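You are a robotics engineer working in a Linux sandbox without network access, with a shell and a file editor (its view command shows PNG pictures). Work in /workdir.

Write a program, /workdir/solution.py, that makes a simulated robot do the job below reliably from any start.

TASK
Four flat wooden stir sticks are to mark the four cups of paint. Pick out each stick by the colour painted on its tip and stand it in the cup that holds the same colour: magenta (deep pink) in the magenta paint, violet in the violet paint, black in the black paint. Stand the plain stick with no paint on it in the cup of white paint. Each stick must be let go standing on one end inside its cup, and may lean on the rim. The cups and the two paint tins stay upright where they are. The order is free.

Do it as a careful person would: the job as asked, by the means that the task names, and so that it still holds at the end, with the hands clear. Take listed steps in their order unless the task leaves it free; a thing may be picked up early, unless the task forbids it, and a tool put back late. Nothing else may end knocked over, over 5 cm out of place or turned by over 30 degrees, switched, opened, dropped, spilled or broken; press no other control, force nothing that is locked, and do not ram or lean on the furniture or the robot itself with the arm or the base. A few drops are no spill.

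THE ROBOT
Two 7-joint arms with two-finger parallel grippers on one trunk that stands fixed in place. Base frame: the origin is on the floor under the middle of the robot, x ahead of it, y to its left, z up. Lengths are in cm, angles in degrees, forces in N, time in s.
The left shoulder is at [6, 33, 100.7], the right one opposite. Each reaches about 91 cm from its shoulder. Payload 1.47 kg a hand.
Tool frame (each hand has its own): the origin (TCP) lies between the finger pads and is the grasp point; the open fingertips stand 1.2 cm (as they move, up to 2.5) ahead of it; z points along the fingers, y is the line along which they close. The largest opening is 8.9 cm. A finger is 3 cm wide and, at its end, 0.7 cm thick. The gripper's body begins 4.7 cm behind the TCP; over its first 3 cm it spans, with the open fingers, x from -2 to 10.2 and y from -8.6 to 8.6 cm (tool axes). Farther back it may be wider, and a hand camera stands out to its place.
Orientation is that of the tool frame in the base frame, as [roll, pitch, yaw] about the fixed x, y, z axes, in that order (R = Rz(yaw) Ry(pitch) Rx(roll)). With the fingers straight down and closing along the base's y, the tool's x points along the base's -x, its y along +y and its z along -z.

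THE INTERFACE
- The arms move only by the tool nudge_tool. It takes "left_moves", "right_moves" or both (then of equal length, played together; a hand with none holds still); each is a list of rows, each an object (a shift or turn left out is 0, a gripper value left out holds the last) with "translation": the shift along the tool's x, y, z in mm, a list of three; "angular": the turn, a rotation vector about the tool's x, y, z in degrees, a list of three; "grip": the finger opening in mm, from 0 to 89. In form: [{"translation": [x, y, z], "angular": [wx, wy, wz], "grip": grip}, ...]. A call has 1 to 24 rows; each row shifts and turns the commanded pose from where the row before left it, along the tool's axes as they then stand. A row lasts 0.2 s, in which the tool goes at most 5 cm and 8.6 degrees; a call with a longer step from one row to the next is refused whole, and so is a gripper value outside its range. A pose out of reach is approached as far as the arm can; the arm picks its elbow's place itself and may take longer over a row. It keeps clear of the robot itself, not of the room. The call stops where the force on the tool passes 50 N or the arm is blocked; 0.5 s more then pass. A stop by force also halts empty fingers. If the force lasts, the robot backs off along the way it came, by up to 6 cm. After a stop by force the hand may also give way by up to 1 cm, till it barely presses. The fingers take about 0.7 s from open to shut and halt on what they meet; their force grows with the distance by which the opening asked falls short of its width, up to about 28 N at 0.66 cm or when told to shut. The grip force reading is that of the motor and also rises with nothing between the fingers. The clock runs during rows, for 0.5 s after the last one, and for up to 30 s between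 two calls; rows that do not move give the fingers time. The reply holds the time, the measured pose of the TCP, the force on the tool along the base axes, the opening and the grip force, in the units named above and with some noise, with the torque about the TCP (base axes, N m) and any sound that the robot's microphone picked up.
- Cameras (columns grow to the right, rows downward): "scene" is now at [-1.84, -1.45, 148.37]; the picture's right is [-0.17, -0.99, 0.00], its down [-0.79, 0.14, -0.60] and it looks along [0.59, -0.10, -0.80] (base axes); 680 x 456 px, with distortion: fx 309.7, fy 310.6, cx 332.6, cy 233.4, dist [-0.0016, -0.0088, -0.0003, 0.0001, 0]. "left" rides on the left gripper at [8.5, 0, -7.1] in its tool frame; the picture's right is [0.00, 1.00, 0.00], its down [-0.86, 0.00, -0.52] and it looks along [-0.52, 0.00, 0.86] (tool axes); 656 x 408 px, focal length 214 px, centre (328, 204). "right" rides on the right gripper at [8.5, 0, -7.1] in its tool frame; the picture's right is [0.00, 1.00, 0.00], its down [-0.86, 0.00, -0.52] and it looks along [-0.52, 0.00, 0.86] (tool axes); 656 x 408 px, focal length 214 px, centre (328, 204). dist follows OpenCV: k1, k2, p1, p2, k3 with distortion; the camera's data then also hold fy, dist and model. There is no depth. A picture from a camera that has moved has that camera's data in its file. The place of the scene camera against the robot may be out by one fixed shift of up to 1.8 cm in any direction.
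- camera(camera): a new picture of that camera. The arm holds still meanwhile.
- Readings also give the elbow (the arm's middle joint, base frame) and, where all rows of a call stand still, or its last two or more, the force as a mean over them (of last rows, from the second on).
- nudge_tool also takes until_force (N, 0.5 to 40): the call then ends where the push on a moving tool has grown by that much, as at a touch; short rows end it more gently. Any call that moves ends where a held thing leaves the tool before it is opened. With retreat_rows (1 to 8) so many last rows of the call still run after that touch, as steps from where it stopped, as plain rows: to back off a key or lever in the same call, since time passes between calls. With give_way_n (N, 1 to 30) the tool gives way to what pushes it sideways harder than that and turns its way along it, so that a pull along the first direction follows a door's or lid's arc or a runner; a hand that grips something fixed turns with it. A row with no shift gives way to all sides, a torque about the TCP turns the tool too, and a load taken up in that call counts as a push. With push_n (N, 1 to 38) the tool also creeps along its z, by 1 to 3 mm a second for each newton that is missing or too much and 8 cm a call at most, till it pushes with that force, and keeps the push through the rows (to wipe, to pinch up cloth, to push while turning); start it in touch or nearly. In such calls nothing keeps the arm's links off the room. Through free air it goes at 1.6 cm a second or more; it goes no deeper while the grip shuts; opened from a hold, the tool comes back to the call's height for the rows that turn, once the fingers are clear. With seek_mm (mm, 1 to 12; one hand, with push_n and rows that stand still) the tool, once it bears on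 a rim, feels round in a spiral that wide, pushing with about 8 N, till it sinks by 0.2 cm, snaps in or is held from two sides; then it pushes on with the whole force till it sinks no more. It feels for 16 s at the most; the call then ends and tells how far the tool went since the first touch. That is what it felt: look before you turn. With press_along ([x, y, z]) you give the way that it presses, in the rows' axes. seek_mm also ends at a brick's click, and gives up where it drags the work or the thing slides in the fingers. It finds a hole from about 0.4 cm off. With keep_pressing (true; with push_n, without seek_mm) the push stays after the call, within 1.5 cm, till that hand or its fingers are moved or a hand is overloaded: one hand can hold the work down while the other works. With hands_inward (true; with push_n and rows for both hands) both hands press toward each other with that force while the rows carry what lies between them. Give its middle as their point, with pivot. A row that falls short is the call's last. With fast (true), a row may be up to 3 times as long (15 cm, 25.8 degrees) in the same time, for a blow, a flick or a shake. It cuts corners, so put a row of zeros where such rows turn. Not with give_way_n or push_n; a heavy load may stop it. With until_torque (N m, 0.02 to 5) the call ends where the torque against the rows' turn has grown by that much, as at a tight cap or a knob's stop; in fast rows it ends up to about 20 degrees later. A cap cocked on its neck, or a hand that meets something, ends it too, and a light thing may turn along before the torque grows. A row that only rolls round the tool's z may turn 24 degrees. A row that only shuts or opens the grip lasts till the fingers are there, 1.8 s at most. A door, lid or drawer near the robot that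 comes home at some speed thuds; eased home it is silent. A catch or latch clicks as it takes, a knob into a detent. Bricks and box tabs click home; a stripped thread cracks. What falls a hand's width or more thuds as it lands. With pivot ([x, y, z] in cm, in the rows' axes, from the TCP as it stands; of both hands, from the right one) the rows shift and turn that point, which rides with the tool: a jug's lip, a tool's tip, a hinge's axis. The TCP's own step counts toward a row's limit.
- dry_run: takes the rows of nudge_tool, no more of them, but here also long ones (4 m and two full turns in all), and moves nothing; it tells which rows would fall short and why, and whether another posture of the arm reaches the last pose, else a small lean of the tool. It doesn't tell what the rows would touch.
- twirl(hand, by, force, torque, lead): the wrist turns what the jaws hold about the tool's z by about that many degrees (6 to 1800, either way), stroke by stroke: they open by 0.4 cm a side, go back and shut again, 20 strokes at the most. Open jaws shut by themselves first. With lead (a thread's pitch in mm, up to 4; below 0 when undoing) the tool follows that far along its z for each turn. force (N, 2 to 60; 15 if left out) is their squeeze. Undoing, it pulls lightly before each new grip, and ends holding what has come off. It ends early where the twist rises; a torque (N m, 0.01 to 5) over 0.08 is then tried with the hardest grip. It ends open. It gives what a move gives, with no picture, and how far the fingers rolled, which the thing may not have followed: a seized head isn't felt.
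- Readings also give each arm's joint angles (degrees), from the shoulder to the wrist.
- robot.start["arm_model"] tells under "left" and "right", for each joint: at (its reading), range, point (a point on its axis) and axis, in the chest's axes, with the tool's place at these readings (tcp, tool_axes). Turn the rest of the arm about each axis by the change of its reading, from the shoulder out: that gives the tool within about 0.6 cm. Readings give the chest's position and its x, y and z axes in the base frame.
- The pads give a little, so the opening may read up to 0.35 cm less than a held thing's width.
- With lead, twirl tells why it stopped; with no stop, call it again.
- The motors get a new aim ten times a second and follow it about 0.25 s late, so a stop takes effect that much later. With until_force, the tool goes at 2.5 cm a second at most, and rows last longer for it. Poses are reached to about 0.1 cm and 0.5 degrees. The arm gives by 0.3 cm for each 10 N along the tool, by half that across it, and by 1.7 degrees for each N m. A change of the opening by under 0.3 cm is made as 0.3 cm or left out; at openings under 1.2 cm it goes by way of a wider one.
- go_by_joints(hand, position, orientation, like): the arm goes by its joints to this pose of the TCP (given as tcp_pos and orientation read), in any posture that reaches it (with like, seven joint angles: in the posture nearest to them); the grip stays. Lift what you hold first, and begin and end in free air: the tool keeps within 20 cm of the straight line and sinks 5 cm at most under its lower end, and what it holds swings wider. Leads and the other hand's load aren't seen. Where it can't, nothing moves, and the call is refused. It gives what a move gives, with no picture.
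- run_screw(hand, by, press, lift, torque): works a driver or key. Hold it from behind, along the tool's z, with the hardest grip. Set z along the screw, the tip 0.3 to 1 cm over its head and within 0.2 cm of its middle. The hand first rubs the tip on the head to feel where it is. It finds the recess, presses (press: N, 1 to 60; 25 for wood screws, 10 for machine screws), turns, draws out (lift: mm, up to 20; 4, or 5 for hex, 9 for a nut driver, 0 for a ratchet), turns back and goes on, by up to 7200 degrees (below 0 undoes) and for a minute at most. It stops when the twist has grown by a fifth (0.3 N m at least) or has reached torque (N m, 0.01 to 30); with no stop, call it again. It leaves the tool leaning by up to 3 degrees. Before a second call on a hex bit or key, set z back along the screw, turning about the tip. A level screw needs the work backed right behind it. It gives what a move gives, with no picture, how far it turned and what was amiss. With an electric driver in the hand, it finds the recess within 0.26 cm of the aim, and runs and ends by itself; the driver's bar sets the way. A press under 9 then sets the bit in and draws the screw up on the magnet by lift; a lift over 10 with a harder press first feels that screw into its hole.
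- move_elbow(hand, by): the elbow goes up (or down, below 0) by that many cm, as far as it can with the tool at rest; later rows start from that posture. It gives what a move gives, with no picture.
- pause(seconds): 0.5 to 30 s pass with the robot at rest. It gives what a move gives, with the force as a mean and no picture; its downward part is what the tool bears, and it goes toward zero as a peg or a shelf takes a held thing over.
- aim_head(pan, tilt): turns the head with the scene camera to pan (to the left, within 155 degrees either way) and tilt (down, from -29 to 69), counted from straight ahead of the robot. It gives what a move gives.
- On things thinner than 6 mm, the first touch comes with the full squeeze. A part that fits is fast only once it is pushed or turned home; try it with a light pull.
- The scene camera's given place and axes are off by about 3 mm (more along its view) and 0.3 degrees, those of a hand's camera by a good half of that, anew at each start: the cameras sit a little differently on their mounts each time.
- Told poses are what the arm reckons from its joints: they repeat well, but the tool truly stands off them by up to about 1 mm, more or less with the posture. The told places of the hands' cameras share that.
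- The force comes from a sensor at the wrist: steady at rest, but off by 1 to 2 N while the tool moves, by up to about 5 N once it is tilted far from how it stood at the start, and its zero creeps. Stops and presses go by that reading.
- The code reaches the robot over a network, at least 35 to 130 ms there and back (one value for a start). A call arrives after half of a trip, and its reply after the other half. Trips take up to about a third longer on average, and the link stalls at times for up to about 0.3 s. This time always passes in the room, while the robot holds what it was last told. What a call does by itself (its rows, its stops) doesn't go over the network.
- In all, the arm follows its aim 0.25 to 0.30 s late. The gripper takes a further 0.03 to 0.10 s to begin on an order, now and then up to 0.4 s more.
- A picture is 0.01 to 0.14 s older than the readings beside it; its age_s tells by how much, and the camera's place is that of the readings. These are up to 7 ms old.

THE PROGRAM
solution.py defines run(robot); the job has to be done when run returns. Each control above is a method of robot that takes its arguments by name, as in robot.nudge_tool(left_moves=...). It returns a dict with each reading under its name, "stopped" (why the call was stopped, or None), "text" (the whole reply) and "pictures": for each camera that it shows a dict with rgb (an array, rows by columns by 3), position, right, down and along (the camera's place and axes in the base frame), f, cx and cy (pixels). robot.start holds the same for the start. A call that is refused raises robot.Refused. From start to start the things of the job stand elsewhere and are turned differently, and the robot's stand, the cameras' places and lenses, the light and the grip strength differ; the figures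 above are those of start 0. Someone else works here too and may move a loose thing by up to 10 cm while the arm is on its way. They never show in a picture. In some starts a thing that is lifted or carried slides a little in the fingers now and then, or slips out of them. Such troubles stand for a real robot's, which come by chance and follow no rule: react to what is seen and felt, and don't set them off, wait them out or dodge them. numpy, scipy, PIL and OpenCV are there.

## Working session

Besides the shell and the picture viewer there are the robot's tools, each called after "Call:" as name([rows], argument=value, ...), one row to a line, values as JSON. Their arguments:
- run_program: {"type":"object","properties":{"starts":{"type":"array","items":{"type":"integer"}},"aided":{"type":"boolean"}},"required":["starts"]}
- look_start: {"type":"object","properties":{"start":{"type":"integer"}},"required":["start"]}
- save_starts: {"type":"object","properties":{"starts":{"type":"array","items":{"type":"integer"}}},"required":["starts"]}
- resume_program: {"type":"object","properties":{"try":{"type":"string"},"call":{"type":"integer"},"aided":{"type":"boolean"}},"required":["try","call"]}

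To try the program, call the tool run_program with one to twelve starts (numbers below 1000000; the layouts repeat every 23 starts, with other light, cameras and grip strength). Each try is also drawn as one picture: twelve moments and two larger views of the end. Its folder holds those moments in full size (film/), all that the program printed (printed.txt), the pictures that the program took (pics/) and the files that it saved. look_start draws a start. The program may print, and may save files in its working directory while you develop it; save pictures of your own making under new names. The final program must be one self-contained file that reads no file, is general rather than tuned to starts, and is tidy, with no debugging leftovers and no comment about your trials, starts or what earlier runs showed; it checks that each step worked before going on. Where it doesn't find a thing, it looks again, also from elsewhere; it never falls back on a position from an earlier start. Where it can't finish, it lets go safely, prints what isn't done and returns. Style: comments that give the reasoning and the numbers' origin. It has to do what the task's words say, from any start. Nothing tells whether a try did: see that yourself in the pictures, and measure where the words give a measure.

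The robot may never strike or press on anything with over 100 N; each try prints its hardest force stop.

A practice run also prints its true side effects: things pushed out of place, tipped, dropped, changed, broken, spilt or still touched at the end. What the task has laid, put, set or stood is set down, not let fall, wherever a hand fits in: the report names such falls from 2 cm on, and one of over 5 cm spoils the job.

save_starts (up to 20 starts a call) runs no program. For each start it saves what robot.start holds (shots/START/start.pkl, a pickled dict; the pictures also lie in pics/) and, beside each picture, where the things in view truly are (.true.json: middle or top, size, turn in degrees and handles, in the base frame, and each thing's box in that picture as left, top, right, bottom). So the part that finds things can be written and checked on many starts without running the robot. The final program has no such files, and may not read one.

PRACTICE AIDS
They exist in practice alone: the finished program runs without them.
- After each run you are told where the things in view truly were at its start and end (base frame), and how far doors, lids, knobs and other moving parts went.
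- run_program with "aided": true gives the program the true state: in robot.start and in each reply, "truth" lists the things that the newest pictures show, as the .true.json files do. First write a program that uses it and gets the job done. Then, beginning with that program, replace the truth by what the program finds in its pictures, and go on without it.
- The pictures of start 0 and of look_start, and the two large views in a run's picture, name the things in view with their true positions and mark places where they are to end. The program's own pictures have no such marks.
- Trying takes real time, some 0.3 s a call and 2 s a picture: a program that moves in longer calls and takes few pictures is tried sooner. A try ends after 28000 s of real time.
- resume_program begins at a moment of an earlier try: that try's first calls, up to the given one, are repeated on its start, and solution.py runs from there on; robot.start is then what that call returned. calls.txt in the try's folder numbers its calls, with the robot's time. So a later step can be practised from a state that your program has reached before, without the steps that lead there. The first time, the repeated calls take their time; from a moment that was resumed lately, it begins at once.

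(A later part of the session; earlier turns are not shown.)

Call:
run_program(starts=[116,117,118,119,120,121,122,123,124,125,126,127])

```text
start 116: the program ran to its end; ended at 378 s after 238 calls; force stops 0; side effects: none; picture: runs/024_start116/film.png
truly, at the start (base frame, cm): magenta-tipped stir stick middle [56.7, 35.0, 87.9], turned 0.0 degrees; cup of magenta paint middle [46.5, 16.9, 79.6], turned -41.0 degrees; violet-tipped stir stick middle [54.7, -37.0, 87.9], turned 0.0 degrees; cup of violet paint middle [45.8, -13.2, 79.6], turned 55.0 degrees; black-tipped stir stick middle [57.0, 31.0, 87.9], turned 0.0 degrees; cup of black paint middle [48.8, 2.0, 79.6], turned 167.0 degrees; spare stir stick middle [55.0, -41.0, 87.9], turned 0.0 degrees; cup of white paint middle [53.9, -25.6, 79.6], turned -148.0 degrees; primer tin middle [57.0, 33.5, 81.9], turned -90.0 degrees; wood stain tin middle [55.0, -38.5, 81.9], turned -90.0 degrees
truly, at the end (base frame, cm): magenta-tipped stir stick middle [44.1, 16.9, 82.4], turned -2.0 degrees; cup of magenta paint middle [46.5, 16.9, 79.6], turned -41.0 degrees; violet-tipped stir stick middle [43.4, -13.4, 82.4], turned 0.0 degrees; cup of violet paint middle [45.8, -13.2, 79.6], turned 55.0 degrees; black-tipped stir stick middle [46.4, 2.0, 82.4], turned 3.0 degrees; cup of black paint middle [48.8, 2.0, 79.6], turned 167.0 degrees; spare stir stick middle [51.4, -25.4, 82.4], turned -1.0 degrees; cup of white paint middle [53.9, -25.6, 79.6], turned -148.0 degrees; wood stain tin middle [55.0, -38.5, 81.9], turned -91.0 degrees; primer tin middle [57.0, 33.5, 81.9], turned -90.0 degrees; spirit level middle [68.5, -51.0, 78.6], turned -90.0 degrees
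truly, parts that move: paint tray turns from 0 (shut) to 360 (open) degrees: 0 at the start, 0 to 0 on the way, 0 at the end; medium pump slides from 0 (shut) to 13 (open) mm: -0 at the start, -0 to -0 on the way, -0 at the end; dial turns from 0 (shut) to 355 (open) degrees: 0 at the start, 0 to 0 on the way, 0 at the end
Looking again: stopped in row 5 (right hand): the held thing left the tool; the commanded pose is now the measured one.
Looking again: the fingers missed the violet stick.
Looking again: the fingers missed the white stick.
All four sticks stand in their cups.

start 117: the program ran to its end; ended at 264 s after 166 calls; force stops 0; side effects: none; picture: runs/024_start117/film.png
truly, at the start (base frame, cm): magenta-tipped stir stick middle [51.6, 41.5, 87.9], turned 0.0 degrees; cup of magenta paint middle [49.4, 27.6, 79.6], turned 109.0 degrees; violet-tipped stir stick middle [49.6, -30.5, 87.9], turned 0.0 degrees; cup of violet paint middle [49.6, -7.3, 79.6], turned 29.0 degrees; black-tipped stir stick middle [51.9, 37.5, 87.9], turned 0.0 degrees; cup of black paint middle [46.4, 6.4, 79.6], turned -12.0 degrees; spare stir stick middle [49.9, -34.5, 87.9], turned 0.0 degrees; cup of white paint middle [44.5, -18.6, 79.6], turned -36.0 degrees; wood stain tin middle [49.9, -32.0, 81.9], turned -90.0 degrees; primer tin middle [51.9, 40.0, 81.9], turned -90.0 degrees
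truly, at the end (base frame, cm): magenta-tipped stir stick middle [47.0, 27.7, 82.4], turned -2.0 degrees; cup of magenta paint middle [49.4, 27.6, 79.6], turned 109.0 degrees; violet-tipped stir stick middle [47.2, -7.4, 82.4], turned -2.0 degrees; cup of violet paint middle [49.7, -7.3, 79.6], turned 29.0 degrees; black-tipped stir stick middle [44.0, 6.4, 82.4], turned -3.0 degrees; cup of black paint middle [46.4, 6.4, 79.6], turned -12.0 degrees; spare stir stick middle [42.0, -18.5, 82.5], turned 0.0 degrees; cup of white paint middle [44.5, -18.6, 79.6], turned -36.0 degrees; primer tin middle [51.9, 40.0, 81.9], turned -90.0 degrees; wood stain tin middle [49.9, -32.0, 81.9], turned -90.0 degrees; spirit level middle [68.5, -51.0, 78.6], turned -90.0 degrees; sponge middle [81.0, -41.0, 77.6]; flat brush middle [79.0, -58.0, 76.8], turned -90.0 degrees; medium pump middle [85.1, -76.0, 93.9], slid to -0.0 (shut 0.0, open 1.3)
truly, parts that move: medium pump slides from 0 (shut) to 13 (open) mm: -0 at the start, -0 to -0 on the way, -0 at the end
All four sticks stand in their cups.

start 118: the program ran to its end; ended at 344 s after 190 calls; force stops 0; side effects: none; picture: runs/024_start118/film.png
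truly, at the start (base frame, cm): magenta-tipped stir stick middle [66.3, 36.5, 87.9], turned 0.0 degrees; cup of magenta paint middle [57.4, 12.0, 79.6], turned 173.0 degrees; violet-tipped stir stick middle [64.3, -35.5, 87.9], turned 0.0 degrees; cup of violet paint middle [53.2, -8.6, 79.6], turned -52.0 degrees; black-tipped stir stick middle [66.6, 32.5, 87.9], turned 0.0 degrees; cup of black paint middle [55.4, 2.9, 79.6], turned -90.0 degrees; spare stir stick middle [64.6, -39.5, 87.9], turned 0.0 degrees; cup of white paint middle [59.7, -25.9, 79.6], turned 78.0 degrees; primer tin middle [66.6, 35.0, 81.9], turned -90.0 degrees
truly, at the end (base frame, cm): magenta-tipped stir stick middle [55.0, 12.0, 82.4], turned 3.0 degrees; cup of magenta paint middle [57.4, 12.0, 79.6], turned 173.0 degrees; violet-tipped stir stick middle [50.8, -8.4, 82.4], turned -4.0 degrees; cup of violet paint middle [53.2, -8.6, 79.6], turned -52.0 degrees; black-tipped stir stick middle [53.0, 2.9, 82.4], turned 0.0 degrees; cup of black paint middle [55.4, 2.9, 79.6], turned -90.0 degrees; spare stir stick middle [57.2, -25.7, 82.5], turned -3.0 degrees; cup of white paint middle [59.7, -25.9, 79.6], turned 78.0 degrees; wood stain tin middle [64.6, -37.0, 81.9], turned -90.0 degrees; primer tin middle [66.6, 35.0, 81.9], turned -90.0 degrees
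truly, parts that move: paint tray turns from 0 (shut) to 360 (open) degrees: 0 at the start, 0 to 0 on the way, 0 at the end; dial turns from 0 (shut) to 355 (open) degrees: 0 at the start, 0 to 0 on the way, 0 at the end
All four sticks stand in their cups.

start 119: the program ran to its end; ended at 288 s after 186 calls; force stops 0; side effects: none; picture: runs/024_start119/film.png
truly, at the start (base frame, cm): magenta-tipped stir stick middle [56.7, 24.7, 87.9], turned 0.0 degrees; cup of magenta paint middle [46.0, 7.0, 79.6], turned 112.0 degrees; violet-tipped stir stick middle [54.7, -47.3, 87.9], turned 0.0 degrees; cup of violet paint middle [45.2, -17.3, 79.6], turned -15.0 degrees; black-tipped stir stick middle [57.0, 20.7, 87.9], turned 0.0 degrees; cup of black paint middle [50.0, -6.1, 79.6], turned -171.0 degrees; spare stir stick middle [55.0, -51.3, 87.9], turned 0.0 degrees; cup of white paint middle [48.2, -30.4, 79.6], turned 23.0 degrees; primer tin middle [57.0, 23.2, 81.9], turned -90.0 degrees; wood stain tin middle [55.0, -48.8, 81.9], turned -90.0 degrees
truly, at the end (base frame, cm): magenta-tipped stir stick middle [43.6, 7.1, 82.4], turned -1.0 degrees; cup of magenta paint middle [46.0, 7.0, 79.6], turned 112.0 degrees; violet-tipped stir stick middle [42.8, -17.4, 82.4], turned -1.0 degrees; cup of violet paint middle [45.2, -17.3, 79.6], turned -15.0 degrees; black-tipped stir stick middle [47.5, -6.1, 82.4], turned 1.0 degrees; cup of black paint middle [50.0, -6.1, 79.6], turned -171.0 degrees; spare stir stick middle [45.7, -30.5, 82.5], turned 3.0 degrees; cup of white paint middle [48.2, -30.4, 79.6], turned 23.0 degrees; wood stain tin middle [55.0, -48.8, 81.9], turned -90.0 degrees; primer tin middle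 [57.0, 23.2, 81.9], turned -90.0 degrees
Looking again: stopped in row 5 (right hand): the held thing left the tool; the commanded pose is now the measured one.
All four sticks stand in their cups.

start 120: the program ran to its end; ended at 262 s after 164 calls; force stops 0; side effects: none; picture: runs/024_start120/film.png
truly, at the start (base frame, cm): magenta-tipped stir stick middle [51.7, 17.7, 87.9], turned 0.0 degrees; cup of magenta paint middle [47.0, 1.2, 79.6], turned -90.0 degrees; violet-tipped stir stick middle [49.7, -54.3, 87.9], turned 0.0 degrees; cup of violet paint middle [43.4, -23.9, 79.6], turned -95.0 degrees; black-tipped stir stick middle [52.0, 13.7, 87.9], turned 0.0 degrees; cup of black paint middle [41.4, -8.3, 79.6], turned 6.0 degrees; spare stir stick middle [50.0, -58.3, 87.9], turned 0.0 degrees; cup of white paint middle [44.2, -39.6, 79.6], turned -25.0 degrees; wood stain tin middle [50.0, -55.8, 81.9], turned -90.0 degrees; primer tin middle [52.0, 16.2, 81.9], turned -90.0 degrees; spirit level middle [63.5, -61.0, 78.6], turned -90.0 degrees; new canvas middle [71.5, -32.0, 78.0], turned -87.0 degrees
truly, at the end (base frame, cm): magenta-tipped stir stick middle [44.6, 1.1, 82.4], turned 2.0 degrees; cup of magenta paint middle [47.1, 1.2, 79.6], turned -90.0 degrees; violet-tipped stir stick middle [41.0, -24.0, 82.4], turned 1.0 degrees; cup of violet paint middle [43.4, -23.9, 79.6], turned -95.0 degrees; black-tipped stir stick middle [39.0, -8.4, 82.4], turned 0.0 degrees; cup of black paint middle [41.4, -8.3, 79.6], turned 6.0 degrees; spare stir stick middle [41.7, -39.7, 82.5], turned 1.0 degrees; cup of white paint middle [44.2, -39.6, 79.6], turned -25.0 degrees; primer tin middle [52.0, 16.2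, 81.9], turned -90.0 degrees; wood stain tin middle [50.0, -55.8, 81.9], turned -90.0 degrees; spirit level middle [63.5, -61.0, 78.6], turned -90.0 degrees; sponge middle [76.0, -51.0, 77.6]; new canvas middle [71.5, -32.0, 78.0], turned -87.0 degrees; paint tray middle [87.5, 25.0, 81.1], turned to 0.0 degrees (shut 0.0, open 360.0); flat brush middle [74.0, -68.0, 76.8], turned -90.0 degrees; dial middle [88.0, -48.0, 80.8], turned to 0.0 degrees (shut 0.0, open 355.0)
truly, parts that move: paint tray turns from 0 (shut) to 360 (open) degrees: 0 at the start, 0 to 0 on the way, 0 at the end; dial turns from 0 (shut) to 355 (open) degrees: 0 at the start, 0 to 0 on the way, 0 at the end
All four sticks stand in their cups.

start 121: the program ran to its end; ended at 271 s after 166 calls; force stops 0; side effects: none; picture: runs/024_start121/film.png
truly, at the start (base frame, cm): magenta-tipped stir stick middle [56.7, 25.1, 87.9], turned 0.0 degrees; cup of magenta paint middle [52.4, 6.0, 79.6], turned 11.0 degrees; violet-tipped stir stick middle [54.7, -46.9, 87.9], turned 0.0 degrees; cup of violet paint middle [50.4, -18.1, 79.6], turned -158.0 degrees; black-tipped stir stick middle [57.0, 21.1, 87.9], turned 0.0 degrees; cup of black paint middle [48.2, -8.0, 79.6], turned 3.0 degrees; spare stir stick middle [55.0, -50.9, 87.9], turned 0.0 degrees; cup of white paint middle [51.1, -28.9, 79.6], turned -97.0 degrees; primer tin middle [57.0, 23.6, 81.9], turned -90.0 degrees; wood stain tin middle [55.0, -48.4, 81.9], turned -90.0 degrees
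truly, at the end (base frame, cm): magenta-tipped stir stick middle [50.0, 6.0, 82.4], turned 0.0 degrees; cup of magenta paint middle [52.5, 6.0, 79.6], turned 11.0 degrees; violet-tipped stir stick middle [48.0, -17.9, 82.4], turned 0.0 degrees; cup of violet paint middle [50.5, -18.1, 79.6], turned -158.0 degrees; black-tipped stir stick middle [45.8, -8.1, 82.4], turned -1.0 degrees; cup of black paint middle [48.2, -8.0, 79.6], turned 3.0 degrees; spare stir stick middle [48.6, -28.8, 82.5], turned -1.0 degrees; cup of white paint middle [51.1, -28.9, 79.6], turned -97.0 degrees; primer tin middle [57.0, 23.6, 81.9], turned -90.0 degrees; wood stain tin middle [55.0, -48.4, 81.9], turned -90.0 degrees; spirit level middle [68.5, -56.0, 78.6], turned -90.0 degrees; sponge middle [81.0, -46.0, 77.6]; new canvas middle [76.5, -27.0, 78.0], turned -87.0 degrees; flat brush middle [79.0, -63.0, 76.8], turned -90.0 degrees
All four sticks stand in their cups.

start 122: the program ran to its end; ended at 270 s after 173 calls; force stops 0; side effects: none; picture: runs/024_start122/film.png
truly, at the start (base frame, cm): magenta-tipped stir stick middle [51.7, 23.4, 87.9], turned 0.0 degrees; cup of magenta paint middle [41.0, 8.5, 79.6], turned -64.0 degrees; violet-tipped stir stick middle [49.7, -48.6, 87.9], turned 0.0 degrees; cup of violet paint middle [46.3, -25.3, 79.6], turned -177.0 degrees; black-tipped stir stick middle [52.0, 19.4, 87.9], turned 0.0 degrees; cup of black paint middle [44.5, -5.2, 79.6], turned 66.0 degrees; spare stir stick middle [50.0, -52.6, 87.9], turned 0.0 degrees; cup of white paint middle [49.9, -35.7, 79.6], turned -98.0 degrees; wood stain tin middle [50.0, -50.1, 81.9], turned -90.0 degrees; primer tin middle [52.0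, 21.9, 81.9], turned -90.0 degrees; spirit level middle [63.5, -61.0, 78.6], turned -90.0 degrees; new canvas middle [71.5, -32.0, 78.0], turned -87.0 degrees; sponge middle [76.0, -51.0, 77.6]
truly, at the end (base frame, cm): magenta-tipped stir stick middle [40.5, 10.9, 82.4], turned -81.0 degrees; cup of magenta paint middle [41.0, 8.5, 79.6], turned -64.0 degrees; violet-tipped stir stick middle [43.9, -25.1, 82.4], turned -1.0 degrees; cup of violet paint middle [46.3, -25.3, 79.6], turned -177.0 degrees; black-tipped stir stick middle [42.1, -5.3, 82.4], turned -1.0 degrees; cup of black paint middle [44.5, -5.2, 79.6], turned 66.0 degrees; spare stir stick middle [47.4, -35.7, 82.5], turned 0.0 degrees; cup of white paint middle [49.9, -35.7, 79.6], turned -97.0 degrees; primer tin middle [52.0, 21.9, 81.9], turned -90.0 degrees; wood stain tin middle [50.0, -50.1, 81.9], turned -90.0 degrees; spirit level middle [63.5, -61.0, 78.6], turned -90.0 degrees; sponge middle [76.0, -51.0, 77.6]; new canvas middle [71.5, -32.0, 78.0], turned -87.0 degrees; paint tray middle [87.5, 25.0, 81.1], turned to 0.0 degrees (shut 0.0, open 360.0); flat brush middle [74.0, -68.0, 76.8], turned -90.0 degrees; dial middle [88.0, -48.0, 80.8], turned to 0.0 degrees (shut 0.0, open 355.0)
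truly, parts that move: paint tray turns from 0 (shut) to 360 (open) degrees: 0 at the start, 0 to 0 on the way, 0 at the end; dial turns from 0 (shut) to 355 (open) degrees: 0 at the start, 0 to 0 on the way, 0 at the end
All four sticks stand in their cups.

start 123: the program ran to its end; ended at 252 s after 166 calls; force stops 0; side effects: none; picture: runs/024_start123/film.png
truly, at the start (base frame, cm): magenta-tipped stir stick middle [56.7, 26.9, 87.9], turned 0.0 degrees; cup of magenta paint middle [44.2, 13.8, 79.6], turned -136.0 degrees; violet-tipped stir stick middle [54.7, -45.1, 87.9], turned 0.0 degrees; cup of violet paint middle [45.9, -17.1, 79.6], turned 109.0 degrees; black-tipped stir stick middle [57.0, 22.9, 87.9], turned 0.0 degrees; cup of black paint middle [46.6, 0.4, 79.6], turned 143.0 degrees; spare stir stick middle [55.0, -49.1, 87.9], turned 0.0 degrees; cup of white paint middle [46.3, -34.8, 79.6], turned 101.0 degrees; wood stain tin middle [55.0, -46.6, 81.9], turned -90.0 degrees; primer tin middle [57.0, 25.4, 81.9], turned -90.0 degrees; spirit level middle [68.5, -51.0, 78.6], turned -90.0 degrees; new canvas middle [76.5, -22.0, 78.0], turned -87.0 degrees
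truly, at the end (base frame, cm): magenta-tipped stir stick middle [41.8, 13.9, 82.4], turned 1.0 degrees; cup of magenta paint middle [44.2, 13.8, 79.6], turned -136.0 degrees; violet-tipped stir stick middle [43.5, -17.1, 82.4], turned -2.0 degrees; cup of violet paint middle [45.9, -17.1, 79.6], turned 109.0 degrees; black-tipped stir stick middle [44.2, 0.4, 82.4], turned 1.0 degrees; cup of black paint middle [46.7, 0.4, 79.6], turned 143.0 degrees; spare stir stick middle [43.9, -34.8, 82.4], turned 0.0 degrees; cup of white paint middle [46.4, -34.8, 79.6], turned 101.0 degrees; primer tin middle [57.0, 25.4, 81.9], turned -90.0 degrees; wood stain tin middle [55.0, -46.6, 81.9], turned -90.0 degrees; spirit level middle [68.5, -51.0, 78.6], turned -90.0 degrees; sponge middle [81.0, -41.0, 77.6]; flat brush middle [79.0, -58.0, 76.8], turned -90.0 degrees; medium pump middle [85.1, -76.0, 93.9], slid to -0.0 (shut 0.0, open 1.3)
truly, parts that move: medium pump slides from 0 (shut) to 13 (open) mm: -0 at the start, -0 to -0 on the way, -0 at the end
All four sticks stand in their cups.

start 124: the program ran to its end; ended at 268 s after 166 calls; force stops 0; side effects: none; picture: runs/024_start124/film.png
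truly, at the start (base frame, cm): magenta-tipped stir stick middle [61.7, 22.6, 87.9], turned 0.0 degrees; cup of magenta paint middle [54.6, 6.0, 79.6], turned 4.0 degrees; violet-tipped stir stick middle [59.7, -49.4, 87.9], turned 0.0 degrees; cup of violet paint middle [49.2, -21.0, 79.6], turned -34.0 degrees; black-tipped stir stick middle [62.0, 18.6, 87.9], turned 0.0 degrees; cup of black paint middle [56.7, -5.2, 79.6], turned -162.0 degrees; spare stir stick middle [60.0, -53.4, 87.9], turned 0.0 degrees; cup of white paint middle [49.8, -39.5, 79.6], turned 77.0 degrees; wood stain tin middle [60.0, -50.9, 81.9], turned -90.0 degrees
truly, at the end (base frame, cm): magenta-tipped stir stick middle [52.2, 5.8, 82.4], turned -1.0 degrees; cup of magenta paint middle [54.6, 6.0, 79.6], turned 4.0 degrees; violet-tipped stir stick middle [46.8, -21.2, 82.4], turned 2.0 degrees; cup of violet paint middle [49.2, -21.0, 79.6], turned -33.0 degrees; black-tipped stir stick middle [55.4, -7.3, 82.4], turned 61.0 degrees; cup of black paint middle [56.7, -5.2, 79.6], turned -162.0 degrees; spare stir stick middle [47.4, -39.4, 82.4], turned -1.0 degrees; cup of white paint middle [49.8, -39.5, 79.6], turned 77.0 degrees; wood stain tin middle [60.0, -50.9, 81.9], turned -90.0 degrees; primer tin middle [62.0, 21.1, 81.9], turned -90.0 degrees; spirit level middle [73.5, -61.0, 78.6], turned -90.0 degrees; new canvas middle [81.5, -32.0, 78.0], turned -87.0 degrees; sponge middle [86.0, -51.0, 77.6]
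truly, parts that move: paint tray turns from 0 (shut) to 360 (open) degrees: 0 at the start, 0 to 0 on the way, 0 at the end
All four sticks stand in their cups.

start 125: the program ran to its end; ended at 269 s after 166 calls; force stops 0; side effects: none; picture: runs/024_start125/film.png
truly, at the start (base frame, cm): magenta-tipped stir stick middle [61.7, 26.4, 87.9], turned 0.0 degrees; cup of magenta paint middle [58.9, 7.2, 79.6], turned 16.0 degrees; violet-tipped stir stick middle [59.7, -45.6, 87.9], turned 0.0 degrees; cup of violet paint middle [57.4, -15.3, 79.6], turned -97.0 degrees; black-tipped stir stick middle [62.0, 22.4, 87.9], turned 0.0 degrees; cup of black paint middle [51.7, -6.3, 79.6], turned -179.0 degrees; spare stir stick middle [60.0, -49.6, 87.9], turned 0.0 degrees; cup of white paint middle [48.4, -28.3, 79.6], turned -80.0 degrees; primer tin middle [62.0, 24.9, 81.9], turned -90.0 degrees; wood stain tin middle [60.0, -47.1, 81.9], turned -90.0 degrees
truly, at the end (base frame, cm): magenta-tipped stir stick middle [56.5, 7.1, 82.4], turned -2.0 degrees; cup of magenta paint middle [58.9, 7.2, 79.6], turned 16.0 degrees; violet-tipped stir stick middle [55.0, -15.4, 82.4], turned 1.0 degrees; cup of violet paint middle [57.4, -15.3, 79.6], turned -97.0 degrees; black-tipped stir stick middle [49.3, -7.0, 82.3], turned 19.0 degrees; cup of black paint middle [51.7, -6.3, 79.6], turned -179.0 degrees; spare stir stick middle [45.9, -28.4, 82.5], turned 1.0 degrees; cup of white paint middle [48.4, -28.3, 79.6], turned -80.0 degrees; wood stain tin middle [60.0, -47.1, 81.9], turned -90.0 degrees; primer tin middle [62.0, 24.9, 81.9], turned -90.0 degrees; spirit level middle [73.5, -56.0, 78.6], turned -90.0 degrees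; sponge middle [86.0, -46.0, 77.6]
All four sticks stand in their cups.

start 126: the program ran to its end; ended at 267 s after 166 calls; force stops 0; side effects: none; picture: runs/024_start126/film.png
truly, at the start (base frame, cm): magenta-tipped stir stick middle [56.7, 26.1, 87.9], turned 0.0 degrees; cup of magenta paint middle [46.2, 8.8, 79.6], turned 41.0 degrees; violet-tipped stir stick middle [54.7, -45.9, 87.9], turned 0.0 degrees; cup of violet paint middle [55.2, -13.8, 79.6], turned 177.0 degrees; black-tipped stir stick middle [57.0, 22.1, 87.9], turned 0.0 degrees; cup of black paint middle [50.1, -3.3, 79.6], turned 43.0 degrees; spare stir stick middle [55.0, -49.9, 87.9], turned 0.0 degrees; cup of white paint middle [46.9, -28.4, 79.6], turned 100.0 degrees; primer tin middle [57.0, 24.6, 81.9], turned -90.0 degrees; wood stain tin middle [55.0, -47.4, 81.9], turned -90.0 degrees
truly, at the end (base frame, cm): magenta-tipped stir stick middle [43.8, 8.8, 82.4], turned 0.0 degrees; cup of magenta paint middle [46.2, 8.8, 79.6], turned 41.0 degrees; violet-tipped stir stick middle [52.8, -13.6, 82.4], turned 0.0 degrees; cup of violet paint middle [55.3, -13.8, 79.6], turned 177.0 degrees; black-tipped stir stick middle [47.7, -3.4, 82.4], turned 0.0 degrees; cup of black paint middle [50.1, -3.3, 79.6], turned 43.0 degrees; spare stir stick middle [44.5, -28.4, 82.4], turned -1.0 degrees; cup of white paint middle [46.9, -28.4, 79.6], turned 100.0 degrees; wood stain tin middle [55.0, -47.4, 81.9], turned -90.0 degrees; primer tin middle [57.0, 24.6, 81.9], turned -90.0 degrees; spirit level middle [68.5, -56.0, 78.6], turned -90.0 degrees; sponge middle [81.0, -46.0, 77.6]; new canvas middle [76.5, -27.0, 78.0], turned -87.0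 degrees; flat brush middle [79.0, -63.0, 76.8], turned -90.0 degrees
All four sticks stand in their cups.

start 127: the program ran to its end; ended at 270 s after 166 calls; force stops 0; side effects: none; picture: runs/024_start127/film.png
truly, at the start (base frame, cm): magenta-tipped stir stick middle [56.7, 27.8, 87.9], turned 0.0 degrees; cup of magenta paint middle [50.6, 15.1, 79.6], turned -159.0 degrees; violet-tipped stir stick middle [54.7, -44.2, 87.9], turned 0.0 degrees; cup of violet paint middle [48.7, -13.3, 79.6], turned 174.0 degrees; black-tipped stir stick middle [57.0, 23.8, 87.9], turned 0.0 degrees; cup of black paint middle [53.6, 0.7, 79.6], turned -2.0 degrees; spare stir stick middle [55.0, -48.2, 87.9], turned 0.0 degrees; cup of white paint middle [44.3, -29.5, 79.6], turned 104.0 degrees; wood stain tin middle [55.0, -45.7, 81.9], turned -90.0 degrees; primer tin middle [57.0, 26.3, 81.9], turned -90.0 degrees
truly, at the end (base frame, cm): magenta-tipped stir stick middle [48.2, 15.1, 82.4], turned 3.0 degrees; cup of magenta paint middle [50.6, 15.1, 79.6], turned -159.0 degrees; violet-tipped stir stick middle [46.3, -13.2, 82.4], turned 1.0 degrees; cup of violet paint middle [48.7, -13.3, 79.6], turned 174.0 degrees; black-tipped stir stick middle [51.2, 0.5, 82.4], turned 1.0 degrees; cup of black paint middle [53.6, 0.7, 79.6], turned -2.0 degrees; spare stir stick middle [41.9, -29.5, 82.4], turned 0.0 degrees; cup of white paint middle [44.3, -29.5, 79.6], turned 104.0 degrees; wood stain tin middle [55.0, -45.7, 81.9], turned -90.0 degrees; primer tin middle [57.0, 26.3, 81.9], turned -90.0 degrees; spirit level middle [68.5, -56.0, 78.6], turned -90.0 degrees; sponge middle [81.0, -46.0, 77.6]; new canvas middle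 [76.5, -27.0, 78.0], turned -87.0 degrees; flat brush middle [79.0, -63.0, 76.8], turned -90.0 degrees
All four sticks stand in their cups.
```

```bash
cd /workdir && md5sum solution.py dev/final_024.py && wc -l solution.py && ls runs | tail -20 && ls runs/024_start116
```

```text
dec6d3c14b40388c83c3369ea80b10b1  solution.py
dec6d3c14b40388c83c3369ea80b10b1  dev/final_024.py
1084 solution.py
023_start0
023_start10
023_start13
023_start17
023_start2
023_start20
023_start5
023_start7
024_start116
024_start117
024_start118
024_start119
024_start120
024_start121
024_start122
024_start123
024_start124
024_start125
024_start126
024_start127
calls.txt
film
film.png
pics
printed.txt
solution.py
```

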